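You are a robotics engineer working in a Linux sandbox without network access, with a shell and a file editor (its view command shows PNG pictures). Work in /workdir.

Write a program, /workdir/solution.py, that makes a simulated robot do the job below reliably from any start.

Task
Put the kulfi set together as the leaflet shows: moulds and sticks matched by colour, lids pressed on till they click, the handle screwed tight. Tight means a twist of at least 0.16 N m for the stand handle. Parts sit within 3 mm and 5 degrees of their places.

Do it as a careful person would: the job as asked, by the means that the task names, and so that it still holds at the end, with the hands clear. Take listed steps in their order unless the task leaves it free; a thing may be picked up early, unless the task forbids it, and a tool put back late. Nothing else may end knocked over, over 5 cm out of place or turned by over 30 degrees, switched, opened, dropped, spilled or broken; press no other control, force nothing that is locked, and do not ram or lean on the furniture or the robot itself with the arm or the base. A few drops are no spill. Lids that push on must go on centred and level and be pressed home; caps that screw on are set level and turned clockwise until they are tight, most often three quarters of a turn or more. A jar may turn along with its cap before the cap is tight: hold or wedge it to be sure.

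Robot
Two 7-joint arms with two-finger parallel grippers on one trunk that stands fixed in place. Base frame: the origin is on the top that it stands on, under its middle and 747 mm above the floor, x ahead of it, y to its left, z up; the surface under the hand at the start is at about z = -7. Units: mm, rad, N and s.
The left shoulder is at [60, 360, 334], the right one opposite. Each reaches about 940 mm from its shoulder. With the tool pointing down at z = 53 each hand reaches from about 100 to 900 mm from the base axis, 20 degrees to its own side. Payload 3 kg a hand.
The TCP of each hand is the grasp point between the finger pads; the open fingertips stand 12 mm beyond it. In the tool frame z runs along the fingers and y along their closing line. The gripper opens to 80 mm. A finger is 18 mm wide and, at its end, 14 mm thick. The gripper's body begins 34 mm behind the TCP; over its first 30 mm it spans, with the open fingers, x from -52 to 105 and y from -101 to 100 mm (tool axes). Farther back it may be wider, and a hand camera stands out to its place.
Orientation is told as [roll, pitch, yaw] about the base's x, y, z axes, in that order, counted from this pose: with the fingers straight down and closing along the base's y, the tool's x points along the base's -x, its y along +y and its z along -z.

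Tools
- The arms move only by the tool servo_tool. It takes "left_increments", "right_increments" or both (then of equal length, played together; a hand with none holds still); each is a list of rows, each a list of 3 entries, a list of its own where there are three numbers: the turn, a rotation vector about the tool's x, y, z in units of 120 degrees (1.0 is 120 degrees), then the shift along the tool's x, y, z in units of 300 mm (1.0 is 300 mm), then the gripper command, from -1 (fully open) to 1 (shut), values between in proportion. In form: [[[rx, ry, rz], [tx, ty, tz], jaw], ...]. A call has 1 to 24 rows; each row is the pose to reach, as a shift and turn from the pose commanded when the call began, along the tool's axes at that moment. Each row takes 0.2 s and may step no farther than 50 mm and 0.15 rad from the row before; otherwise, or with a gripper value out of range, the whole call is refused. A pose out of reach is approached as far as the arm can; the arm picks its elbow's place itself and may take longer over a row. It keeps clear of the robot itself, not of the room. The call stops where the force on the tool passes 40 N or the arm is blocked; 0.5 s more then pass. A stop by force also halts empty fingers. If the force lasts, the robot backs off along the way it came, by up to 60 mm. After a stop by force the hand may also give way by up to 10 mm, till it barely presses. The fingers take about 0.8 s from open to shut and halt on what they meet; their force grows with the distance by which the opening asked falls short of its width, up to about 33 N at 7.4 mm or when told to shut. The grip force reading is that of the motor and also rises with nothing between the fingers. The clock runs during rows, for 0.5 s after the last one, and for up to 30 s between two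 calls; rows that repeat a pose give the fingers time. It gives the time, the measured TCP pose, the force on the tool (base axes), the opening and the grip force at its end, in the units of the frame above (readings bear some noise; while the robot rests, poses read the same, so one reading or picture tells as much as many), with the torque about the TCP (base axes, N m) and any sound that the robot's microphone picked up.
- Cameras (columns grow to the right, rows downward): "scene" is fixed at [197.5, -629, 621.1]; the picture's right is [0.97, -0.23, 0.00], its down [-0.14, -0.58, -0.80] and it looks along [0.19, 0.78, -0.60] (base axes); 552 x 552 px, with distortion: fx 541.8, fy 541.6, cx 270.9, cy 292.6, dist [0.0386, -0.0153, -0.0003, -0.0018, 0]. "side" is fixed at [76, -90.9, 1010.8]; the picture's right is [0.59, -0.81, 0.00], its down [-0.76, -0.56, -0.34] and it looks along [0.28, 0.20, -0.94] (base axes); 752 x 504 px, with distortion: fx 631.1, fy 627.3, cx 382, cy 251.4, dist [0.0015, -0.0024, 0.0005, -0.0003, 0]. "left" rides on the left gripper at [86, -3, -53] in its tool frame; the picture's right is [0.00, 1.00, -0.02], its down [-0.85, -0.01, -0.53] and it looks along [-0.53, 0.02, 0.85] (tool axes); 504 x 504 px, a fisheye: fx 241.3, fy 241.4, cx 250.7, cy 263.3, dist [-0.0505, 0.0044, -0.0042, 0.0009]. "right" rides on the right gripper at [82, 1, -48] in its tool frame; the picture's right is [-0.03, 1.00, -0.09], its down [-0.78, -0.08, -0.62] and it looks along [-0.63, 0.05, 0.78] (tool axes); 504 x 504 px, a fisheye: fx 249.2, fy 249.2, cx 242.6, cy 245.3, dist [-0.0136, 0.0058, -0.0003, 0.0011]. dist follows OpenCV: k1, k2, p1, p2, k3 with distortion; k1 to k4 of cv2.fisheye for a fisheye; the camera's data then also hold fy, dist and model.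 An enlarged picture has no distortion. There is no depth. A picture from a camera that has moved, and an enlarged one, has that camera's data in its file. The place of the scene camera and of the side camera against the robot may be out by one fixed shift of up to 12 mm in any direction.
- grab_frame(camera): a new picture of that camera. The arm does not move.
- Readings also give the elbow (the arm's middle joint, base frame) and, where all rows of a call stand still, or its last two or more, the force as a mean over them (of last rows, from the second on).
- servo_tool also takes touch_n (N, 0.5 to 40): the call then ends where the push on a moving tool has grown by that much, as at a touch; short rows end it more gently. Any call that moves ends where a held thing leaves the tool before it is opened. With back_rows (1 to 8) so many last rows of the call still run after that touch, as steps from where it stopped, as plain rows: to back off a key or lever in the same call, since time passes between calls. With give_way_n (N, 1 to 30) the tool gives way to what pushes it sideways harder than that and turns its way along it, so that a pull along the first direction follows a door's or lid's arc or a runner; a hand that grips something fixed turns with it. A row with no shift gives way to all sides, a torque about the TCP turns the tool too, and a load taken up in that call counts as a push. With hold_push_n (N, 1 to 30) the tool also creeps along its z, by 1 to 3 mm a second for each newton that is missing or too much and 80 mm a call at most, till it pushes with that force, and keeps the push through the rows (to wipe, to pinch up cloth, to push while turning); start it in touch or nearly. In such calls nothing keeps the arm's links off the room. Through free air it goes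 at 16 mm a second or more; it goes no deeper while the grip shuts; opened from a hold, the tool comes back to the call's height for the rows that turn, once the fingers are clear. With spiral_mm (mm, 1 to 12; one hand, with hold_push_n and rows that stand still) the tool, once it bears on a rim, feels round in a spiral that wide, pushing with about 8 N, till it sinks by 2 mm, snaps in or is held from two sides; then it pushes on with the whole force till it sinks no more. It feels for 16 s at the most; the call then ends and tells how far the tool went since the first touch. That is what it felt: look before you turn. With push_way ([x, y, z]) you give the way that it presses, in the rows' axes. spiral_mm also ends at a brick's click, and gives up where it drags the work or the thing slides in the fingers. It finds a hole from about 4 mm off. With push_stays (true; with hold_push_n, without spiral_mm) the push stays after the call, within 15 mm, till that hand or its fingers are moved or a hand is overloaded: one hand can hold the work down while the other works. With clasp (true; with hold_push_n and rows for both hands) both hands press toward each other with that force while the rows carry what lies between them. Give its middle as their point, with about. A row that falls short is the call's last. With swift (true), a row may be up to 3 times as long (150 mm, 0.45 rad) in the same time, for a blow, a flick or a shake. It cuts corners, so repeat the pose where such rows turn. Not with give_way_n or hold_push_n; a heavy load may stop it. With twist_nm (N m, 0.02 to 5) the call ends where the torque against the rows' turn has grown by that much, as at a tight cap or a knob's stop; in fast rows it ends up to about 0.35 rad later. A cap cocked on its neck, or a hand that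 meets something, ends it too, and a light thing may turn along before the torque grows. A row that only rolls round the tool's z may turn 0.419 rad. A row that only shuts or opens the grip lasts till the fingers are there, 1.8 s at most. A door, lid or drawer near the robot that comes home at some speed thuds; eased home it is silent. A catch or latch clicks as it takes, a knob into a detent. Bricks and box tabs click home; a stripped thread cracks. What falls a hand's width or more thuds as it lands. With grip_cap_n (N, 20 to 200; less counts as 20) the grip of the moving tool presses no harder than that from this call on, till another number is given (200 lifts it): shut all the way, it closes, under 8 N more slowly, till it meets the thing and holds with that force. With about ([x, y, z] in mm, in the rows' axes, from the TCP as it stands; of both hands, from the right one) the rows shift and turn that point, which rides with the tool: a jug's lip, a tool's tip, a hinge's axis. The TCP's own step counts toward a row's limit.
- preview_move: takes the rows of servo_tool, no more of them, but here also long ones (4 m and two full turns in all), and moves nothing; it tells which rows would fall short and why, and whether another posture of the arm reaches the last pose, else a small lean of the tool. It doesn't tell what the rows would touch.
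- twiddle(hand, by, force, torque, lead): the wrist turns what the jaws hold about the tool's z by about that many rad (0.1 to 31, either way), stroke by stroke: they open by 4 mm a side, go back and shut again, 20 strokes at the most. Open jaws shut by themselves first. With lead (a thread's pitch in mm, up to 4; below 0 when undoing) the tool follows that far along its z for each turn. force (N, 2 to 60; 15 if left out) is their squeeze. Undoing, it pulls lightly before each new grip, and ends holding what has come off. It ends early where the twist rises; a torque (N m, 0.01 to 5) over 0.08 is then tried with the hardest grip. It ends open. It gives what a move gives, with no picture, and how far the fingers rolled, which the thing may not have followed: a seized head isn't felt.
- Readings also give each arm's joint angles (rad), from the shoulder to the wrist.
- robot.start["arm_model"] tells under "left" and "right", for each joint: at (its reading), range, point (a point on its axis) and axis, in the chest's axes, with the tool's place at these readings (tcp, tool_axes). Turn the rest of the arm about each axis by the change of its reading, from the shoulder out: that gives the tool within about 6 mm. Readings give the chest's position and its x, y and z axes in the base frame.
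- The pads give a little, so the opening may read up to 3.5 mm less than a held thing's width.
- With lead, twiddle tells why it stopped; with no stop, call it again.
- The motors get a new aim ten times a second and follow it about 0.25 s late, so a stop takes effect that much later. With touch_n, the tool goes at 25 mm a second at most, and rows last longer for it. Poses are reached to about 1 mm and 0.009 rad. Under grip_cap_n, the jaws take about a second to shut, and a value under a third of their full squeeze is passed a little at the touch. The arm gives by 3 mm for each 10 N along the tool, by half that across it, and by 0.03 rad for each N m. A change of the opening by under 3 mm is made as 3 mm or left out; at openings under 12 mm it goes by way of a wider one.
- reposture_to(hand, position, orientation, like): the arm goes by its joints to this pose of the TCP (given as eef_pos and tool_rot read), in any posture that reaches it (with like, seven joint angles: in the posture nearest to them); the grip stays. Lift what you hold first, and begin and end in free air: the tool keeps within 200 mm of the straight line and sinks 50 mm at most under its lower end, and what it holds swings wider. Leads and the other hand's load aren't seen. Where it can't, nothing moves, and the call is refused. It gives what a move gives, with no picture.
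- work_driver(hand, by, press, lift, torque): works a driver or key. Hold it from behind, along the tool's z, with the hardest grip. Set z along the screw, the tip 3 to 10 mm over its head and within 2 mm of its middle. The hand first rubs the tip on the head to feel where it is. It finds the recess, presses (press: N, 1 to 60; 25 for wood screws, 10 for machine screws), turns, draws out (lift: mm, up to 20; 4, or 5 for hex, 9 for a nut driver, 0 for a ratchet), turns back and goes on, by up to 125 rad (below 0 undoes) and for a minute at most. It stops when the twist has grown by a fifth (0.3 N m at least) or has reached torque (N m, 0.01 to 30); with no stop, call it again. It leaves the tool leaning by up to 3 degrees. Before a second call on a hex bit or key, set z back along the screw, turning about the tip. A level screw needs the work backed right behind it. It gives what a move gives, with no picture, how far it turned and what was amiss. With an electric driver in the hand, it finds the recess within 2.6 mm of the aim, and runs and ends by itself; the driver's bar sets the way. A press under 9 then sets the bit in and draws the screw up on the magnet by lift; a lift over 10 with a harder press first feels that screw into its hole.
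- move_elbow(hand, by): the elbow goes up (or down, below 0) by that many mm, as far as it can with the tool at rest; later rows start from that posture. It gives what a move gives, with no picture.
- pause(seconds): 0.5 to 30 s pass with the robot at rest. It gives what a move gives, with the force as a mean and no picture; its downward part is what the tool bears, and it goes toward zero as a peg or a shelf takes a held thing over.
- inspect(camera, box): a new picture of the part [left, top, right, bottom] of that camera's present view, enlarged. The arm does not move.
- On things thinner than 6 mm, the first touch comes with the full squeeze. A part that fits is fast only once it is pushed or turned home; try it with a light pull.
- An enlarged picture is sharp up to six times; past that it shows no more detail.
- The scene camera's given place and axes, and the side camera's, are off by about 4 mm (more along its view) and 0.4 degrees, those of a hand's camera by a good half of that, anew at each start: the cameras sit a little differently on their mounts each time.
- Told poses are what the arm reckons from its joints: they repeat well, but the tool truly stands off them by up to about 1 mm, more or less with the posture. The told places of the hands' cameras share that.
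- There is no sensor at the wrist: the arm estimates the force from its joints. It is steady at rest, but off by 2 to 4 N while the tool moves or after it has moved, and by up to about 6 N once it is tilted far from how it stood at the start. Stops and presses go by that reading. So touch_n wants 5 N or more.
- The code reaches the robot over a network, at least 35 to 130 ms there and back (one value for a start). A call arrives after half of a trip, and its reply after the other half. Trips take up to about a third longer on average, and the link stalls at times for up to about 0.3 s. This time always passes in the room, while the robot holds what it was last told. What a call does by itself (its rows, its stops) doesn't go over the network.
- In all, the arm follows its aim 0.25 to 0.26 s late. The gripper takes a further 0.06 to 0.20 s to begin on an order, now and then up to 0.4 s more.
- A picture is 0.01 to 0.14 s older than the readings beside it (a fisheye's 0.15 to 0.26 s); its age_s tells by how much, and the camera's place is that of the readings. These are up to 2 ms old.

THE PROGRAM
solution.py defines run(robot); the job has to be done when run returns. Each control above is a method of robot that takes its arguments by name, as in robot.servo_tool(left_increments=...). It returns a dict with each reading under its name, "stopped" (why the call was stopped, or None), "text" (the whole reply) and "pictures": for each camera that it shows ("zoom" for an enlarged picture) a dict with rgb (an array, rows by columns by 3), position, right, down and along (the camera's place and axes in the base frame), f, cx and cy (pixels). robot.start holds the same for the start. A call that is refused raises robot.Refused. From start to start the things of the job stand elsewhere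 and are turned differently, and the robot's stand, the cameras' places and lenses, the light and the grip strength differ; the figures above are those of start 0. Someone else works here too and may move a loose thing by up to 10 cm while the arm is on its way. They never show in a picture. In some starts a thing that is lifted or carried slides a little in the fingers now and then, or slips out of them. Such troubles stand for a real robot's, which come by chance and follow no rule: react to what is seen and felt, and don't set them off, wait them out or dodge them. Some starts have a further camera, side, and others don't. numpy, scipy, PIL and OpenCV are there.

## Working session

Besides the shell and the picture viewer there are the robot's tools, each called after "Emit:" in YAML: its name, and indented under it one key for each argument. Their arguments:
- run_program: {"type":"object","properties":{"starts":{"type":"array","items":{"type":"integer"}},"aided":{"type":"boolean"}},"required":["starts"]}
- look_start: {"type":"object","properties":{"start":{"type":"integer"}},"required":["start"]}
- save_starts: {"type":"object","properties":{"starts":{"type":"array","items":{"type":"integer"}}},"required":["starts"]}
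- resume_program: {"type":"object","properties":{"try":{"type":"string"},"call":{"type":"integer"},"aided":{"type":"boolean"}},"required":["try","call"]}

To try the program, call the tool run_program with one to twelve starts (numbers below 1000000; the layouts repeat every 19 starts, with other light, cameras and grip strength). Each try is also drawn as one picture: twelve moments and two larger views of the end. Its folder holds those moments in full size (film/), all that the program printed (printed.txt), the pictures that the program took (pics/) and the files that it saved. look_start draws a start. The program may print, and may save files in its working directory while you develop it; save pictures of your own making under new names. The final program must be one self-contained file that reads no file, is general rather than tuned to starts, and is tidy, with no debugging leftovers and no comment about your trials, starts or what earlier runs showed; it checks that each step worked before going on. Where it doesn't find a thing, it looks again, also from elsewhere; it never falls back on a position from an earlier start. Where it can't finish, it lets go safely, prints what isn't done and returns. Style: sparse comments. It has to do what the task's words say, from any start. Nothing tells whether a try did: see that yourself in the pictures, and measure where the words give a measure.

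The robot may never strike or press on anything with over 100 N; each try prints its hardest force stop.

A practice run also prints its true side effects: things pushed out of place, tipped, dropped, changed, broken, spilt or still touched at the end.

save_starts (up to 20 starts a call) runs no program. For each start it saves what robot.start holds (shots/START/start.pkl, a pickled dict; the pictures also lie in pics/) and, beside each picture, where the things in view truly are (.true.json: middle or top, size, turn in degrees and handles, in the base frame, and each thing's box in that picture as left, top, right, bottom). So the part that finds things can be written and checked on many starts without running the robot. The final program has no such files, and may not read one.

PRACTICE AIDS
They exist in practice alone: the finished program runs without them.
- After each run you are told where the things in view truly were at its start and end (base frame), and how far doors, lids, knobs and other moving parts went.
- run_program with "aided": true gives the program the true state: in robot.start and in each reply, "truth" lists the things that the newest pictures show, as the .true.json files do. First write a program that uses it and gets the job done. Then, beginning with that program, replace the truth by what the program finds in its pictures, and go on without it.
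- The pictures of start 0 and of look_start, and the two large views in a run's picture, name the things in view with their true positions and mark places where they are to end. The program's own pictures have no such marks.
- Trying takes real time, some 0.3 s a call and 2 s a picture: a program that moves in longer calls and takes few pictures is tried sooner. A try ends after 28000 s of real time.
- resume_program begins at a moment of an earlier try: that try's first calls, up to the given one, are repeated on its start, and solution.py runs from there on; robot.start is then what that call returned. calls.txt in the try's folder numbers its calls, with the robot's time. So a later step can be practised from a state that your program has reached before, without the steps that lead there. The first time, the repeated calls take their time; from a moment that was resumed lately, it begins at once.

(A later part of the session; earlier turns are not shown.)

```bash
cd /workdir && cat dev/a_geom.py
```

```text
"""Assembles the kulfi set in the leaflet's order: handle, moulds, lids, sticks.

The hand cameras find the parts by colour and refine them by fitting their outlines.
Lengths are in mm. Part sizes are those of a stand 178 mm wide; the set's scale is measured.
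"""
import copy
from collections import namedtuple

import cv2
import numpy as np
from scipy.optimize import least_squares
from scipy.spatial.transform import Rotation

X, Y, UP = np.eye(3)
TOOL_DOWN = np.diag([-1.0, 1.0, -1.0])
RING_COLOURS = ("pink", "yellow", "green")

# Outer profiles as (radius, height), and further circles that show on a part.
PROFILES = {
    "handle": [(10.4, 0), (10.4, 14.5), (6.65, 21.5), (6.65, 60.5), (16.4, 68.5), (16.4, 87.5), (13.5, 91.5)],
    "mould": [(12.4, 0), (21.4, 82.3)],
    "lid": [(23.2, 0), (23.2, 11.3), (22.2, 12.3), (7.0, 12.35), (7.0, 16.7), (6.3, 17.4)],
    "stick": [(1.5, 0), (2.85, 2.5), (2.85, 75.0), (7.7, 75.05), (7.7, 78.5), (6.0, 80.5), (6.5, 109), (4.7, 114)],
    "socket": [(7.0, 0), (7.0, 33)],
    "post": [(7.8, 0), (7.8, 71.5), (3.8, 71.55), (3.8, 84)],
    "plate": [(89, 0), (89, 50.5)],
}
CIRCLES = {"mould": [(20.2, 82.3)], "lid": [(4.8, 17.4), (3.4, 15.9)]}
BORES = {"lid": 4.8}
RING_PITCH, RING_OUTER, RING_INNER, PLATE_HEIGHT = 61.5, 25.3, 18.5, 50.5
# Height of a part's foot above the table when it is home, and when it starts to go in.
SEAT_HEIGHT = {"handle": 71.5, "mould": 7.0, "lid": 80.6, "stick": 23.0}
ENTRY_HEIGHT = {"handle": 84.0, "mould": 50.5, "lid": 89.3, "stick": 98.0}
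TRAY_FLOOR = 3.5


class Trouble(Exception):
    """A step did not work; the scene has to be looked at again."""


def unit(v):
    return v / np.maximum(np.linalg.norm(v, axis=-1, keepdims=True), 1e-9)


def turn(vector):
    return Rotation.from_rotvec(vector).as_matrix()


def rotvec(matrix):
    return Rotation.from_matrix(matrix).as_rotvec()


def swing(a, b):
    """Rotation vector of the shortest turn from direction a to direction b."""
    normal = np.cross(a, b)
    sine = np.linalg.norm(normal)
    return (normal / sine if sine > 1e-6 else Y) * np.arctan2(sine, a @ b)


def heading(angle):
    return np.stack([np.cos(angle), np.sin(angle), np.zeros_like(angle)], axis=-1)


def tool_axes(yaw, pitch=0.0):
    return turn(UP * yaw) @ turn(Y * pitch) @ TOOL_DOWN


def circle(centre, axis, radius, count):
    """Points on a circle and the tangents there."""
    out = heading(np.linspace(0, 2 * np.pi, count, endpoint=False)) @ turn(swing(UP, axis)).T
    return centre + radius * out, np.cross(axis, out)


class Body:
    """A solid of revolution that stands on `foot` along `axis`."""

    def __init__(self, kind, colour, scale, foot, axis=UP):
        self.kind, self.colour, self.scale = kind, colour, scale
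        self.foot, self.axis = np.array(foot, float), np.array(axis, float)
        self.radii, self.levels = scale * np.array(PROFILES[kind], float).T
        self.radius, self.height = self.radii.max(), self.levels[-1]

    def __str__(self):
        return f"{self.colour} {self.kind}"

    @property
    def centre(self):
        return self.foot + self.axis * self.height / 2

    @property
    def upright(self):
        return self.axis[2] > 0.99

    def at(self, foot, axis=UP):
        return Body(self.kind, self.colour, self.scale, foot, axis)

    def moved(self, shift, spin, pivot):
        rotation = turn(spin)
        return self.at(pivot + shift + rotation @ (self.foot - pivot), rotation @ self.axis)

    def contains(self, points, grow):
        offset = points - self.foot
        level = offset @ self.axis
        radius = np.sqrt(np.maximum((offset ** 2).sum(-1) - level ** 2, 0))
        return ((level > -grow) & (level < self.height + grow)
                & (radius < np.interp(level, self.levels, self.radii) + grow)
                & (radius >= self.scale * BORES.get(self.kind, 0)))

    def hull(self):
        return np.vstack([circle(self.foot + self.axis * z, self.axis, r, 12)[0]
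                          for r, z in zip(self.radii, self.levels)])

    def solids(self):
        return [self]

    def outline(self, eye):
        """Points, tangents and colour names along the edges that may show from `eye`."""
        rings = list(zip(self.radii, self.levels)) + list(self.scale * np.array(CIRCLES.get(self.kind, [])))
        curves = [circle(self.foot + self.axis * z, self.axis, r, int(np.clip(3 * r, 12, 56))) for r, z in rings]
        eye_level = (eye - self.foot) @ self.axis
        across = eye - self.foot - eye_level * self.axis
        front = unit(across)
        side = np.cross(self.axis, front)
        for r0, z0, r1, z1 in zip(self.radii, self.levels, self.radii[1:], self.levels[1:]):
            cosine = (r0 + (r1 - r0) / (z1 - z0) * (eye_level - z0)) / max(np.linalg.norm(across), 1e-6)
            if z1 - z0 < 3 or abs(cosine) > 0.98:
                continue
            share = np.linspace(0, 1, int((z1 - z0) / 2.5) + 3)[1:-1, None]
            for sign in (-1, 1):
                out = cosine * front + sign * np.sqrt(1 - cosine ** 2) * side
                line = (r1 - r0) * out + (z1 - z0) * self.axis
                points = self.foot + r0 * out + z0 * self.axis + share * line
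                curves.append((points, np.tile(unit(line), (len(points), 1))))
        points, tangents = map(np.vstack, zip(*curves))
        return points, tangents, np.full(len(points), self.colour)

    def balls(self):
        """Balls (x, y, z, radius) that cover the surface; overhangs of a standing part are filled in."""
        fine = np.linspace(0, self.height, 200)
        radii = np.interp(fine, self.levels, self.radii)
        size = 4.0
        rows = []
        for z in np.linspace(size, self.height - size, int(self.height / 7) + 1):
            radius = radii[(fine > z - size / 2) & (self.upright | (fine < z + size))].max()
            reach = max(radius - size, 0)
            rows.append(circle(self.foot + self.axis * z, self.axis, reach, min(int(1.4 * reach) + 2, 48))[0])
        points = np.vstack(rows)
        return np.c_[points, np.full(len(points), size)]


class Stand:
    """The stand with the parts that are home in it, kept as (kind, ring)."""

    def __init__(self, foot, yaw, scale, colours):
        self.foot, self.axes = np.array(foot, float), turn(UP * yaw)
        self.scale, self.colours = scale, colours
        self.fitted = set()

    @property
    def centre(self):
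        return self.point(None, PLATE_HEIGHT)

    @property
    def yaw(self):
        return np.arctan2(self.axes[1, 0], self.axes[0, 0])

    def point(self, ring, height):
        offset = 0 if ring is None else RING_PITCH * heading(ring * np.pi / 3)
        return self.foot + self.scale * self.axes @ (offset + height * UP)

    def ring_centres(self):
        return np.array([self.point(ring, PLATE_HEIGHT) for ring in range(6)])

    def seat(self, kind, ring):
        """The part as it is to sit."""
        colour = {"handle": "blue", "lid": "white"}.get(kind) or self.colours[ring]
        return Body(kind, colour, self.scale, self.point(ring, SEAT_HEIGHT[kind]))

    def vacant(self, kind):
        return [ring for ring in ([None] if kind == "handle" else range(6)) if (kind, ring) not in self.fitted]

    def moved(self, shift, spin, pivot):
        new = copy.copy(self)
        new.foot, new.axes = pivot + shift + turn(spin) @ (self.foot - pivot), turn(spin) @ self.axes
        return new

    def hull(self):
        return circle(self.centre, UP, self.scale * (RING_PITCH + RING_OUTER), 24)[0]

    def solids(self):
        frame = [Body(kind, "steel", self.scale, self.foot, self.axes[:, 2]) for kind in ("plate", "post")]
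        return frame + [self.seat(kind, ring) for kind, ring in self.fitted]

    def outline(self, eye):
        count = 32
        curves = [circle(centre, self.axes[:, 2], self.scale * radius, count)
                  for centre in self.ring_centres() for radius in (RING_OUTER, RING_INNER)]
        points, tangents = map(np.vstack, zip(*curves))
        return points, tangents, np.repeat(self.colours, 2 * count)


def hand_boxes(opening):
    """Lower and upper corners of boxes round the pads, fingers and gripper body, in the tool frame."""
    half = opening / 2
    finger = [((-9, half, -7), (9, half + 15, 12)),
              ((-10, half + 9, -20), (10, half + 21, -7)),
              ((-11, half + 10, -34), (11, half + 26, -20))]
    boxes = []
    for (x0, y0, z0), (x1, y1, z1) in finger:
        boxes += [((x0, y0, z0), (x1, y1, z1)), ((x0, -y1, z0), (x1, -y0, z1))]
    boxes += [((-21, -102, -56), (21, 102, -34)), ((-27, -104, -80), (27, 104, -56)),
              ((-32, -104, -126), (32, 104, -80)), ((-52, -16, -82), (-27, 16, -43))]
    return np.array(boxes, float)
```

```bash
cd /workdir && cat dev/b_vision.py && cat dev/t4.py
```

```text
# Hue, its tolerance and the least saturation, after white balance.
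HUES = {"pink": (340, 22, 0.17), "yellow": (46, 12, 0.3), "green": (128, 36, 0.17), "blue": (218, 16, 0.4)}


def sample(image, pixels):
    flat = pixels.reshape(-1, 2).astype(np.float32)
    grid = np.pad(flat, ((0, -len(flat) % 512), (0, 0))).reshape(-1, 512, 2)
    if not grid.size:
        return np.zeros(pixels.shape[:-1] + image.shape[2:], np.float32)
    values = cv2.remap(image, grid, None, cv2.INTER_LINEAR, borderMode=cv2.BORDER_REPLICATE)
    return values.reshape((-1,) + image.shape[2:])[:len(flat)].reshape(pixels.shape[:-1] + image.shape[2:])


class Camera:
    """A lens, pinhole or fisheye, at a place. The columns of `axes` are right, down and along."""

    def __init__(self, picture, position, axes):
        self.position, self.axes = position, axes
        self.focal = np.array([picture["f"], picture.get("fy", picture["f"])], float)
        self.middle = np.array([picture["cx"], picture["cy"]], float)
        self.fisheye = picture["dist"] if picture.get("model") == "fisheye" else None
        self.size = np.array(picture["rgb"].shape[1::-1])

    def bend(self, angle):
        if self.fisheye is None:
            return np.tan(np.minimum(angle, 1.5))
        return angle * np.polyval(np.r_[self.fisheye[::-1], 1], angle ** 2)

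    def project(self, points):
        local = (points - self.position) @ self.axes
        radius = np.maximum(np.hypot(local[..., 0], local[..., 1]), 1e-9)
        gain = self.bend(np.arctan2(radius, local[..., 2])) / radius
        return self.middle + self.focal * local[..., :2] * gain[..., None]

    def rays(self, pixels):
        flat = (pixels - self.middle) / self.focal
        angles = np.linspace(0, 1.5, 600)
        angle = np.interp(np.linalg.norm(flat, axis=-1), self.bend(angles), angles)[..., None]
        return np.concatenate([unit(flat) * np.sin(angle), np.cos(angle)], axis=-1) @ self.axes.T


class View(Camera):
    """A hand camera's picture. `grey` is the colour that white has in it."""

    def __init__(self, picture, position, axes, tool, opening, grey):
        super().__init__(picture, position, axes)
        self.tool, self.opening = tool, opening
        raw = picture["rgb"].astype(np.float32)
        self.rgb = cv2.GaussianBlur(raw * (grey.mean() / grey).astype(np.float32), (0, 0), 0.8)
        self.hsv = cv2.cvtColor(self.rgb, cv2.COLOR_RGB2HSV)
        self.free = self.free_pixels(raw)

    def free_pixels(self, raw):
        """1 where the picture shows anything, 0 along its dark border."""
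        _, patches = cv2.connectedComponents((cv2.blur(raw.max(2), (5, 5)) < 6).astype(np.uint8))
        corners = patches[[0, 0, -1, -1], [0, -1, 0, -1]]
        lit = (~np.isin(patches, corners[corners > 0])).astype(np.uint8)
        return cv2.erode(lit, np.ones((9, 9)), borderValue=0).astype(np.float32)

    def behind_hand(self, points):
        place, axes = self.tool
        eye = (self.position - place) @ axes
        way = (points - self.position) @ axes + 1e-9
        hidden = np.zeros(points.shape[:-1], bool)
        for low, high in hand_boxes(self.opening):
            a, b = (low - 1.2 - eye) / way, (high + 1.2 - eye) / way
            enter, leave = np.minimum(a, b).max(-1), np.maximum(a, b).min(-1)
            hidden |= (enter < leave) & (enter < 1) & (leave > 0)
        return hidden

    def mask_hand(self):
        """Takes the hand out of `free`, for pictures of things that all lie beyond it."""
        pixels = np.stack(np.meshgrid(*[np.arange(1.5, n, 4) for n in self.size]), axis=-1)
        hand = self.behind_hand(self.position + 300 * self.rays(pixels)).astype(np.uint8)
        hand = cv2.resize(cv2.dilate(hand, np.ones((3, 3))), self.free.shape[::-1])
        self.free = self.free * (1 - hand)

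    def mask(self, colour, least=0.0, slack=1.0):
        hue, saturation, value = cv2.split(self.hsv)
        if colour == "white":
            return ((saturation < 0.16 * slack) & (value > 40)).astype(np.float32)
        middle, width, floor = HUES[colour]
        near = np.abs((hue - middle + 180) % 360 - 180) < width * slack
        return (near & (saturation > max(floor, least) / slack) & (saturation * value > 5)).astype(np.float32)

    def shows(self, points, own, blockers):
        shown = (sample(self.free, self.project(points)) > 0.99) & ~self.behind_hand(points)
        steps = np.r_[0.4, 0.8, 1.3, np.arange(2, 12), np.arange(12, 200, 2.5)]
        steps = np.minimum(steps, np.linalg.norm(self.position - points, axis=1)[:, None])
        way = unit(self.position - points)
        for body, grow in [(b, -0.12) for b in own] + [(b, 0.0) for b in blockers]:
            miss = np.linalg.norm(np.cross(body.centre - points, way), axis=1)
            rows = np.flatnonzero(shown & (miss < np.hypot(body.radius, body.height / 2)))
            path = points[rows, None] + steps[rows, :, None] * way[rows, None]
            shown[rows] = ~body.contains(path, grow).any(1)
        return shown

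    def edges(self, thing, blockers, reach):
        """The strongest edges across the outline: its points and normals, their offsets in mm and weights."""
        points, tangents, colours = thing.outline(self.position)
        keep = self.shows(points, thing.solids(), blockers)
        points, tangents, colours = points[keep], tangents[keep], colours[keep]
        normals = unit(np.cross(tangents, points - self.position))
        pixel = self.pixel_size(thing.centre)
        step = pixel / 2
        offsets = np.arange(-reach - 3 * pixel, reach + 3 * pixel, step)
        lines = points[:, None] + normals[:, None] * offsets[:, None]
        strips = [self.project(lines + tangents[:, None] * pixel * k) for k in (0, -1.5, 1.5)]
        profile = np.mean([sample(self.rgb, strip) for strip in strips], axis=0)
        slope = np.linalg.norm(profile[:, 2:] - profile[:, :-2], axis=-1)
        before, here, after = slope[:, :-2], slope[:, 1:-1], slope[:, 2:]
        place = offsets[2:-2] + step * np.clip((after - before) / (2 * (2 * here - before - after) + 1e-6), -1, 1)
        tinted = np.zeros(profile.shape[:2], np.float32)
        for colour in set(colours):
            near = cv2.dilate(self.mask(colour, slack=1.3), np.ones((5, 5)))
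            tinted[colours == colour] = sample(near * self.free, strips[0][colours == colour])
        weight = np.maximum(here - 0.8, 0)
        weight = weight / (weight + 3) * ((here >= before) & (here > after)) * tinted[:, 2:-2]
        best = np.argsort(-weight, axis=1)[:, :6]
        return points, normals, np.take_along_axis(place, best, 1), np.take_along_axis(weight, best, 1)

    def pixel_size(self, point):
        across = unit(np.cross(point - self.position, self.axes[:, 1]))
        return 1 / np.linalg.norm(self.project(point + across) - self.project(point))


def freedom(shift, spin, axes=np.eye(3)):
    """Typical errors along and about three axes, as rows of (shift, turn)."""
    rows = np.zeros((6, 6))
    rows[:3, :3], rows[3:, 3:] = (axes * shift).T, (axes * spin).T
    return rows[np.r_[shift, spin] > 0]


def fit_outline(view, thing, moves, blockers=(), pivot=None):
    """Moves `thing` until its outline lies on the picture's edges. Also gives the share that does."""
    pivot = thing.centre if pivot is None else pivot
    fine = max(0.15, 0.7 * view.pixel_size(thing.centre))
    spread = np.linalg.norm(moves[:, :3], axis=1).max() + 50 * np.linalg.norm(moves[:, 3:], axis=1).max()
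    random = np.random.default_rng(0)
    state = np.zeros(len(moves))

    def placed():
        twist = state @ moves
        return thing.moved(twist[:3], twist[3:], pivot)

    for reach in (min(2.5 * spread, 14) + 1, 3.0, 1.2):
        points, normals, offsets, weights = view.edges(placed(), blockers, reach)
        if len(points) < 25:
            return thing, 0.0
        slopes = np.c_[normals, np.cross(points - pivot, normals)] @ moves.T
        offsets = offsets + (slopes @ state)[:, None]
        if reach > 3:
            pool = state[None]
            for width, blur in ((1.2, spread / 4), (0.35, spread / 8), (0.12, spread / 16)):
                tries = pool[random.integers(len(pool), size=700)] + width * random.normal(size=(700, len(moves)))
                miss = (offsets - (tries @ slopes.T)[..., None]).astype(np.float32) / max(blur, 2 * fine)
                score = (weights / (1 + miss ** 2)).max(-1).mean(-1) - 0.002 * (tries ** 2).sum(1)
                pool = tries[np.argsort(-score)[:20]]
            state = pool[0]
        for blur in np.array([3, 3, 2, 2, 1.5, 1.2, 1.2]) * fine:
            miss = offsets - (slopes @ state)[:, None]
            trust = weights * np.exp(-0.5 * (miss / blur) ** 2)
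            rows, best = np.arange(len(points)), trust.argmax(1)
            weighted = slopes.T * trust[rows, best] / (3 * fine) ** 2
            state = np.linalg.solve(weighted @ slopes + np.eye(len(moves)), weighted @ offsets[rows, best])
    miss = np.abs(offsets - (slopes @ state)[:, None])
    return placed(), float(((miss < 2 * fine) & (weights > 0.25)).any(1).mean())


def ground_grid(bounds, step, height):
    xs, ys = (np.arange(low, high, step) for low, high in bounds)
    return np.stack(np.meshgrid(xs, ys, [height], indexing="ij"), axis=-1)[:, :, 0]


def search_stand(view, bounds, known=None):
    """The likeliest place of the six coloured rings in one picture."""
    step = 2.5
    table, scale = (known.foot[2], known.scale) if known else (-5.0, 1.04)
    grid = ground_grid(bounds, step, table + scale * PLATE_HEIGHT)
    pixels = view.project(grid)
    radius = step * np.hypot(*np.mgrid[-14:15, -14:15]) / scale
    ring, outside = (radius > RING_INNER - 1) & (radius < RING_OUTER + 1), (radius > 29) & (radius < 33)
    if not known or not known.fitted:
        outside = outside | (radius < 13)
    kernel = (ring / ring.sum() - 0.7 * outside / outside.sum()).astype(np.float32)
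    pad = 32
    votes = {colour: np.pad(cv2.filter2D(sample(view.mask(colour) * view.free, pixels), -1, kernel), pad)
             for colour in RING_COLOURS}
    votes[None] = np.max(list(votes.values()), axis=0)
    colours = known.colours if known else [None] * 6
    yaws = known.yaw + np.radians(np.arange(-88, 89, 4)) if known else np.radians(np.arange(0, 60, 3))
    rows, columns = grid.shape[:2]
    best = (-np.inf,)
    for size in (scale,) if known else scale * np.arange(0.88, 1.13, 0.04):
        for yaw in yaws:
            cells = pad + np.rint(size * RING_PITCH / step * heading(yaw + np.arange(6) * np.pi / 3)).astype(int)
            total = sum(votes[c][i:i + rows, j:j + columns] for c, (i, j, _) in zip(colours, cells))
            if total.max() > best[0]:
                best = total.max(), np.unravel_index(total.argmax(), total.shape), cells, yaw, size
    _, (row, column), cells, yaw, size = best
    if not known:
        colours = [max(RING_COLOURS, key=lambda c: votes[c][row + i, column + j]) for i, j, _ in cells]
    stand = Stand(grid[row, column] - size * PLATE_HEIGHT * UP, yaw, size, colours)
    if known:
        stand.fitted = known.fitted
    return stand


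class PartSearch:
    """Scores places for one sort of part against several pictures."""

    HEAD_FROM = {"stick": 75.01, "handle": 68}
    LEAST_SATURATION = {"yellow": 0.58, "pink": 0.27, "green": 0.28}

    def __init__(self, views, model, blockers):
        self.views, self.model, self.blockers = views, model, blockers
        head = model.levels >= model.scale * self.HEAD_FROM.get(model.kind, 0)
        self.radii, self.levels = model.radii[head], model.levels[head]
        self.middle = (self.levels[0] + self.levels[-1]) / 2
        self.fill, self.contrast = [], []
        for view in views:
            fill = contrast = view.mask(model.colour, self.LEAST_SATURATION.get(model.colour, 0))
            if model.colour == "white":
                contrast = np.log(view.rgb.min(2) + 10) / 0.3
                around = cv2.morphologyEx(contrast, cv2.MORPH_OPEN, np.ones((51, 51)))
                fill = cv2.morphologyEx(fill * (contrast > around + 0.5), cv2.MORPH_CLOSE, np.ones((5, 5)))
            self.fill.append(fill)
            self.contrast.append(contrast)

    def unblocked(self, view, heads):
        path = heads[:, None] + np.arange(5, 200, 8.0)[:, None] * unit(view.position - heads)[:, None]
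        clear = sample(view.free, view.project(heads)) > 0.5
        for body in self.blockers:
            clear &= ~body.contains(path, 0).any(1)
        return clear

    def score(self, heads, axes):
        angles = np.linspace(0, 2 * np.pi, 14, endpoint=False)[:, None]
        first = 0.35 if self.model.kind == "stick" else 0.1
        spine = np.linspace(first, 0.95, 10)[:, None] * self.model.height - self.middle
        scores = []
        for view, fill, contrast in zip(self.views, self.fill, self.contrast):
            way = unit(heads - view.position)
            side = unit(np.cross(way, axes + 1e-4))
            out = np.cos(angles) * side[:, None] + np.sin(angles) * np.cross(way, side)[:, None]
            along = (out * axes[:, None]).sum(-1, keepdims=True)
            flat = out - along * axes[:, None]
            extreme = (along * self.levels + np.linalg.norm(flat, axis=-1, keepdims=True) * self.radii).argmax(-1)
            rim = (heads[:, None] + (self.levels[extreme] - self.middle)[..., None] * axes[:, None]
                   + self.radii[extreme][..., None] * unit(flat))
            inner = view.project(rim - 1.5 * out + 2.5 * unit(heads[:, None] - rim))
            outer = view.project(rim + 3.5 * out)
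            core = view.project(heads[:, None] + spine * axes[:, None])
            if self.model.kind == "lid":
                core = view.project(0.6 * rim + 0.4 * heads[:, None])
            edge = sample(fill, inner) * np.clip(sample(contrast, inner) - sample(contrast, outer), 0, 1)
            free_edge, free_core = sample(view.free, outer), sample(view.free, core)
            value = (0.6 * (edge * free_edge).sum(1) / (free_edge.sum(1) + 1e-3)
                     + 0.4 * (sample(fill, core) * free_core).sum(1) / (free_core.sum(1) + 1e-3))
            scores.append(np.where((free_edge.mean(1) > 0.7) & self.unblocked(view, heads), value, -1))
        scores = -np.sort(-np.array(scores), axis=0)[:3]
        weights = (scores >= 0) * np.array([1, 1, 0.5])[:len(scores), None]
        return (scores * weights).sum(0) / np.maximum(weights.sum(0), 1.7)

    def candidates(self, bounds, foot_height, elevation):
        """Best places, as (score, body), for the part with its axis at that angle above the level."""
        heads = ground_grid(bounds, 4, foot_height + self.middle * np.sin(elevation)).reshape(-1, 3)
        hits = 0
        for view, fill in zip(self.views, self.fill):
            width = max(int(self.radii.max() / view.pixel_size(view.position - 330 * UP)), 1)
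            hits = hits + (sample(cv2.blur(fill, (width, width)) * view.free, view.project(heads)) > 0.6)
        heads = heads[hits >= 2]
        turns = np.radians(np.arange(0, 360, 20.0)) if np.cos(elevation) > 0.01 else np.zeros(1)
        tries = np.c_[np.repeat(heads, len(turns), axis=0), np.tile(turns, len(heads))]

        def axes(rows):
            return np.cos(elevation) * heading(rows[..., 3]) + np.sin(elevation) * UP

        found = []
        scores = self.score(tries[:, :3], axes(tries)) if len(tries) else np.zeros(1)
        nudges = np.stack(np.meshgrid(*[[-2, -1, 0, 1, 2]] * 2, [0], [-0.12, -0.06, 0, 0.06, 0.12]), -1).reshape(-1, 4)
        while scores.max() > 0.35 and len(found) < 12:
            near = tries[scores.argmax()] + nudges
            values = self.score(near[:, :3], axes(near))
            best = near[values >= values.max() - 0.02].mean(0)
            found.append((values.max(), self.model.at(best[:3] - self.middle * axes(best), axes(best))))
            scores[np.linalg.norm(tries[:, :3] - best[:3], axis=1) < max(self.radii.max(), 14)] = 0
        return found


exec(open('dev/a_geom.py').read()+open('dev/b_vision.py').read())
import pickle,time
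np.set_printoptions(suppress=True,precision=2,linewidth=200)
def mk(side,p,R,r,pic):
    grey=np.median(pic['rgb'][470:495,200:300].reshape(-1,3),0)
    v=View(pic,pic['position'],np.c_[pic['right'],pic['down'],pic['along']],(np.array(r[side+'_eef_pos']),Rotation.from_euler('xyz',r[side+'_tool_rot']).as_matrix()@TOOL_DOWN),80,grey); v.mask_hand(); return v
B=((120,640),(-620,720))
for s in (0,2,5,6,10,12,13,17):
    st,out=pickle.load(open(f'runs/008_start{s}/survey.pkl','rb'))
    V=[mk(*o) for o in out]; T=st['truth']; ts=T[0]; t0=time.time()
    o=''
    for v in V:
        S=search_stand(v,B); S,q=fit_outline(v,S,freedom([3,3,10],[0,0,.04])); o+=f" {q:.2f}:{np.linalg.norm(S.foot[:2]-ts['centre'][:2]):.0f}{''.join(c[0] for c in S.colours) if q>.5 else ''}"
    print(s,o,'%.1fs'%(time.time()-t0)); t0=time.time()
    k=ts['size'][0]/178; z=ts['foot_top_z'][0]+3.5
    bl=[Body('plate','',k,np.r_[ts['centre'][:2],z-3.5])]
    o='  '
    for kind,cols in (('handle',['blue']),('mould',RING_COLOURS),('stick',RING_COLOURS),('lid',['white'])):
        for c in cols:
            F=PartSearch(V,Body(kind,c,k,[0,0,0]),bl).candidates(B,z,np.pi/2); F.sort(key=lambda f:-f[0])
            tt=np.array([t['centre'][:2] for t in T if t['name'].endswith(kind) and (c in t['name'] or kind in('lid','handle'))])
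            n={'handle':1,'lid':6}.get(kind,2)
            o+=f'|{c[0]}{kind[0]} '+' '.join(f"{sc:.2f}"+(f":{d:.0f}" if (d:=np.linalg.norm(tt-b.foot[:2],axis=1).min())<9 else '') for sc,b in F[:n+1])
    print(o,'%.1fs'%(time.time()-t0))
```

```bash
cd /workdir && cat dev/lib0.py && cat dev/kin.py && cat dev/sheet.py && ls dev runs runs/007* my
```

```text
import numpy as np, cv2, pickle, time
from scipy.spatial.transform import Rotation as Rot
R0 = np.diag([-1.0, 1.0, -1.0])
def rot(yaw=0.0, pitch=0.0, roll=0.0):
    return Rot.from_euler('xyz', [roll, pitch, yaw]).as_matrix() @ R0
def jaw(w): return float(np.clip(1 - w / 40.0, -1, 1))
class Arm:
    def __init__(s, robot, side):
        s.robot, s.side = robot, side
        s.take(robot.start); s.p, s.R = s.mp.copy(), s.mR.copy()
        s.w = 80.0 if robot.start[side+'_gripper_force'] < 5 and s.width>78 else (0.0 if robot.start[side+'_gripper_force'] > 10 else s.width)
    def take(s, r):
        s.r = r
        s.mp = np.array(r[s.side + '_eef_pos'], float)
        s.mR = Rot.from_euler('xyz', r[s.side + '_tool_rot']).as_matrix() @ R0
        s.F = np.array(r[s.side + '_contact_force'], float)
        s.width = r[s.side + '_width']
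    def rows(s, poses):
        return [[list(map(float,Rot.from_matrix(s.R.T @ R).as_rotvec() / np.radians(120))), list(map(float,s.R.T @ (p - s.p) / 300)), jaw(w)] for p, R, w in poses]
    def send(s, poses, **kw):
        r = s.robot.servo_tool(**{s.side + '_increments': s.rows(poses)}, **kw)
        s.take(r); s.p, s.R, s.w = poses[-1]
        if r['stopped'] or 'hold_push_n' in kw or 'give_way_n' in kw:
            s.p, s.R = s.mp.copy(), s.mR.copy()
        return r
    def go(s, p=None, R=None, w=None, step=45, rest=0, **kw):
        p = s.p if p is None else np.array(p, float); R = s.R if R is None else R; w = s.w if w is None else w
        rv = Rot.from_matrix(s.R.T @ R).as_rotvec()
        n = max(1, int(np.ceil(max(np.linalg.norm(p - s.p) / step, np.linalg.norm(rv) / 0.14))))
        poses = [(s.p + (p - s.p) * k / n, s.R @ Rot.from_rotvec(rv * k / n).as_matrix(), w) for k in range(1, n + 1)]
        poses += [poses[-1]] * rest
        for i in range(0, len(poses), 14 if np.linalg.norm(rv)>1.9 else 24):
            r = s.send(poses[i:i + (14 if np.linalg.norm(rv)>1.9 else 24)], **kw)
            if r['stopped']: break
        return r
def short(r, side):
    keep=[l for l in r['text'].split('\n') if not any(k in l for k in ('chest','elbow','joint angles','joints allow','moment','tool_rot', ('right_' if side=='left' else 'left_')))]
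    return ' | '.join(keep).replace(side+'_','').replace('; the commanded pose now lies on the row\'s line, as far along as the tool got','')
def project(pic, P):
    d = np.asarray(P, float) - pic['position']
    x, y, z = d @ pic['right'], d @ pic['down'], d @ pic['along']
    r = np.hypot(x, y); th = np.arctan2(r, z); k = pic['dist']
    td = th * (1 + k[0]*th**2 + k[1]*th**4 + k[2]*th**6 + k[3]*th**8)
    return np.array([pic['cx'] + pic['f']*td*x/r, pic['cy'] + pic['fy']*td*y/r])
def zoom(robot, side, pic, P, rad):
    u, v = project(pic, P); half = max(30,pic['f']*rad/np.linalg.norm(np.array(P)-pic['position']))
    r = robot.inspect(camera=side, box=[int(max(0,u-half)), int(max(0,v-half)), int(u+half), int(v+half)])
    return r['pictures']['zoom']
def grab(robot, side):
    robot.pause(seconds=0.6)
    return robot.grab_frame(camera=side)['pictures'][side]
import numpy as np, pickle
from scipy.spatial.transform import Rotation as Rot
from scipy.optimize import least_squares
R0=np.diag([-1.,1,-1])
class Chain:
    def __init__(s, start, side):
        m=start['arm_model'][side]
        s.at=np.array(m['at']); s.lo,s.hi=np.array(m['range']).T
        o=np.array(start['chest position'])
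        s.pt=np.array(m['point'])+o; s.ax=np.array(m['axis']); s.ax/=np.linalg.norm(s.ax,axis=1)[:,None]
        s.tcp=np.array(m['tcp'])+o; s.R=np.array(m['tool_axes']).T
    def fk(s,q):
        R=np.eye(3); t=np.zeros(3); P=[];A=[]
        Rs=Rot.from_rotvec(s.ax*(q-s.at)[:,None]).as_matrix()
        for i in range(7):
            P.append(R@s.pt[i]+t); A.append(R@s.ax[i])
            t=t+R@(s.pt[i]-Rs[i]@s.pt[i]); R=R@Rs[i]
        return R@s.tcp+t, R@s.R, np.array(P), np.array(A)
    def ik(s,p,R,q0,margin=0.03,w=0.0):
        def f(q):
            a,B,_,_=s.fk(q); return np.r_[(a-p),200*Rot.from_matrix(B@R.T).as_rotvec(),w*(q-q0)]
        def J(q):
            a,B,P,A=s.fk(q); return np.vstack([np.cross(A,a-P).T,200*A.T,w*np.eye(7)])
        r=least_squares(f,np.clip(q0,s.lo+margin+1e-3,s.hi-margin-1e-3),J,bounds=(s.lo+margin,s.hi-margin),max_nfev=60)
        return r.x,np.linalg.norm(r.fun[:6])
import sys, cv2, numpy as np
def sheet(ims,n,w,h):
    o=[]
    for im in ims:
        s=min(w/im.shape[1],h/im.shape[0]); t=cv2.resize(im,None,fx=s,fy=s,interpolation=cv2.INTER_AREA if s<1 else cv2.INTER_CUBIC); c=np.zeros((h,w,3),np.uint8); c[:min(h,t.shape[0]),:min(w,t.shape[1])]=t[:h,:w]; o.append(c)
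    while len(o)%n: o.append(np.zeros((h,w,3),np.uint8))
    return np.vstack([np.hstack(o[i:i+n]) for i in range(0,len(o),n)])
if __name__=='__main__':
    out,n,w=sys.argv[1],int(sys.argv[2]),int(sys.argv[3])
    ims=[]
    for f in sys.argv[4:]:
        im=cv2.imread(f)
        import json,os
        j=f[:-4]+'.json'
        if os.path.exists(j) and json.load(open(j))['down'][2]>0: im=im[::-1,::-1].copy()
        cv2.putText(im,f.split('/')[-1][:-4],(4,16),0,0.55,(0,255,255),1); ims.append(im)
    cv2.imwrite(out,sheet(ims,n,w,w))
dev:
a_geom.py
b_vision.py
kin.py
lib0.py
rect.py
sheet.py
t1.py
t2.py
t3.py
t4.py

my:
a.png
sceneA.png
sceneB.png
sideA.png
sideB.png

runs:
002_start0
003_start0
004_start0
005_start0
006_start0
007_start0
008_start0
008_start10
008_start12
008_start13
008_start17
008_start2
008_start5
008_start6

runs/007_start0:
calls.txt
film
film.png
pics
printed.txt
solution.py
```

```bash
cd /workdir && ls runs/007_start0/pics runs/003_start0/pics runs/004_start0/pics runs/002_start0/pics | grep png | tr '\n' ' '; python dev/sheet.py my/a.png 5 330 $(ls runs/007_start0/pics/*zoom.png | head -15); cat runs/007_start0/solution.py | tail -70
```

```text
000_left.png 000_right.png 000_scene.png 000_side.png 002_left.png 003_zoom.png 004_zoom.png 005_zoom.png 006_zoom.png 008_left.png 009_zoom.png 010_zoom.png 013_left.png 014_zoom.png 017_right.png 018_zoom.png 019_zoom.png 000_left.png 000_right.png 000_scene.png 000_side.png 011_right.png 012_zoom.png 013_zoom.png 017_right.png 018_zoom.png 019_zoom.png 021_left.png 022_zoom.png 032_right.png 033_zoom.png 037_right.png 038_zoom.png 043_right.png 044_zoom.png 049_right.png 050_zoom.png 051_zoom.png 058_left.png 061_left.png 062_zoom.png 000_left.png 000_right.png 000_scene.png 000_side.png 017_right.png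 018_zoom.png 021_zoom.png 022_right.png 025_zoom.png 026_right.png 029_zoom.png 030_right.png 042_left.png 043_zoom.png 048_scene.png 052_left.png 053_zoom.png 066_right.png 067_zoom.png 069_zoom.png 071_zoom.png 076_zoom.png 079_zoom.png 081_scene.png 090_right.png 091_zoom.png 092_zoom.png 094_zoom.png 097_scene.png 098_zoom.png         s.take(robot.start); s.p, s.R = s.mp.copy(), s.mR.copy()
        s.w = 80.0 if robot.start[side+'_gripper_force'] < 5 and s.width>78 else (0.0 if robot.start[side+'_gripper_force'] > 10 else s.width)
    def take(s, r):
        s.r = r
        s.mp = np.array(r[s.side + '_eef_pos'], float)
        s.mR = Rot.from_euler('xyz', r[s.side + '_tool_rot']).as_matrix() @ R0
        s.F = np.array(r[s.side + '_contact_force'], float)
        s.width = r[s.side + '_width']
    def rows(s, poses):
        return [[list(map(float,Rot.from_matrix(s.R.T @ R).as_rotvec() / np.radians(120))), list(map(float,s.R.T @ (p - s.p) / 300)), jaw(w)] for p, R, w in poses]
    def send(s, poses, **kw):
        r = s.robot.servo_tool(**{s.side + '_increments': s.rows(poses)}, **kw)
        s.take(r); s.p, s.R, s.w = poses[-1]
        if r['stopped'] or 'hold_push_n' in kw or 'give_way_n' in kw:
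            s.p, s.R = s.mp.copy(), s.mR.copy()
        return r
    def go(s, p=None, R=None, w=None, step=45, rest=0, **kw):
        p = s.p if p is None else np.array(p, float); R = s.R if R is None else R; w = s.w if w is None else w
        rv = Rot.from_matrix(s.R.T @ R).as_rotvec()
        n = max(1, int(np.ceil(max(np.linalg.norm(p - s.p) / step, np.linalg.norm(rv) / 0.14))))
        poses = [(s.p + (p - s.p) * k / n, s.R @ Rot.from_rotvec(rv * k / n).as_matrix(), w) for k in range(1, n + 1)]
        poses += [poses[-1]] * rest
        for i in range(0, len(poses), 14 if np.linalg.norm(rv)>1.9 else 24):
            r = s.send(poses[i:i + (14 if np.linalg.norm(rv)>1.9 else 24)], **kw)
            if r['stopped']: break
        return r
def short(r, side):
    keep=[l for l in r['text'].split('\n') if not any(k in l for k in ('chest','elbow','joint angles','joints allow','moment','tool_rot', ('right_' if side=='left' else 'left_')))]
    return ' | '.join(keep).replace(side+'_','').replace('; the commanded pose now lies on the row\'s line, as far along as the tool got','')
def project(pic, P):
    d = np.asarray(P, float) - pic['position']
    x, y, z = d @ pic['right'], d @ pic['down'], d @ pic['along']
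    r = np.hypot(x, y); th = np.arctan2(r, z); k = pic['dist']
    td = th * (1 + k[0]*th**2 + k[1]*th**4 + k[2]*th**6 + k[3]*th**8)
    return np.array([pic['cx'] + pic['f']*td*x/r, pic['cy'] + pic['fy']*td*y/r])
def zoom(robot, side, pic, P, rad):
    u, v = project(pic, P); half = max(30,pic['f']*rad/np.linalg.norm(np.array(P)-pic['position']))
    r = robot.inspect(camera=side, box=[int(max(0,u-half)), int(max(0,v-half)), int(u+half), int(v+half)])
    return r['pictures']['zoom']
def grab(robot, side):
    robot.pause(seconds=0.6)
    return robot.grab_frame(camera=side)['pictures'][side]
def tr(robot,name):
    return [(t['centre'],t['foot_top_z'],t['tilt']) for t in robot.grab_frame(camera='scene')['truth'] if name in t['name']]
D=np.radians
def run(robot):
    L, R = Arm(robot, 'left'), Arm(robot, 'right')
    L.go(L.p+[0,0,70]); L.go([412,418,220],rot(0,D(25)),w=56); L.go([412,418,73]); r=L.go(w=0); print(short(r,'left'))
    L.go([412,418,260]); T=np.array([359.2,186.2,0])
    L.go(T+[0,0,260],rot(D(-37.5),D(25))); L.go(T+[0,0,135],rest=3)
    pic=grab(robot,'left'); zoom(robot,'left',pic,T+[0,0,85],70)
    r=L.go(T+[0,0,65],step=4,touch_n=6); print(short(r,'left'))
    L.go(w=50); L.go(L.p+[0,0,140]); print(tr(robot,'pink kulfi mould'))
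    L.go([480,330,220],rot(D(-130),D(-35))); r=L.go([480,330,110]); print(short(r,'left'))
    pl=grab(robot,'left'); zoom(robot,'left',pl,T+[0,0,45],55)
    R.go([330,-60,150]); R.go([347,-88,80],rot(),w=30); R.go([347,-88,30]); r=R.go([347,-88,15],step=2,touch_n=5); print(short(r,'right'))
    R.go([347,-88,R.p[2]+0.5]); r=R.go(w=0,rest=6); print(short(r,'right'))
    R.go([347,-88,230]); R.go(T+[0,0,230],rot(D(43))); R.go(T+[0,0,140],rest=3)
    pic=grab(robot,'right'); zoom(robot,'right',pic,T+[0,0,105],50)
    R.go(T+[0,0,110],rest=3); zoom(robot,'left',pl,T+[0,0,85],30)
    r=R.go(T+[0,0,85],step=1,touch_n=6); print(short(r,'right')); zoom(robot,'left',pl,T+[0,0,85],30)
    for f in (10,20,30):
        r=R.go(rest=8,hold_push_n=f); print(short(r,'right'))
    zoom(robot,'left',pl,T+[0,0,85],30)
    R.go(w=30); R.go(T+[0,0,140],rest=3); zoom(robot,'right',pic,T+[0,0,85],30); R.go(T+[0,0,230]); print(tr(robot,'lid'))
    R.go([459,-8,230],rot(D(86))); R.go([459,-8,98]); r=R.go(w=0,rest=6); print(short(r,'right'))
    R.go([459,-8,280]); R.go(T+[0,0,280],rot(D(43))); R.go(T+[0,0,200],rest=3)
    pic=grab(robot,'right'); zoom(robot,'right',pic,T+[0,0,150],60); zoom(robot,'left',pl,T+[0,0,85],30)
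    r=R.go(T+[0,0,105],step=4.5,touch_n=6); print(short(r,'right')); zoom(robot,'left',pl,T+[0,0,100],40)
    R.go(w=30); R.go(T+[0,0,230]); print(tr(robot,'pink kulfi stick')); zoom(robot,'left',pl,T+[0,0,105],30)
```

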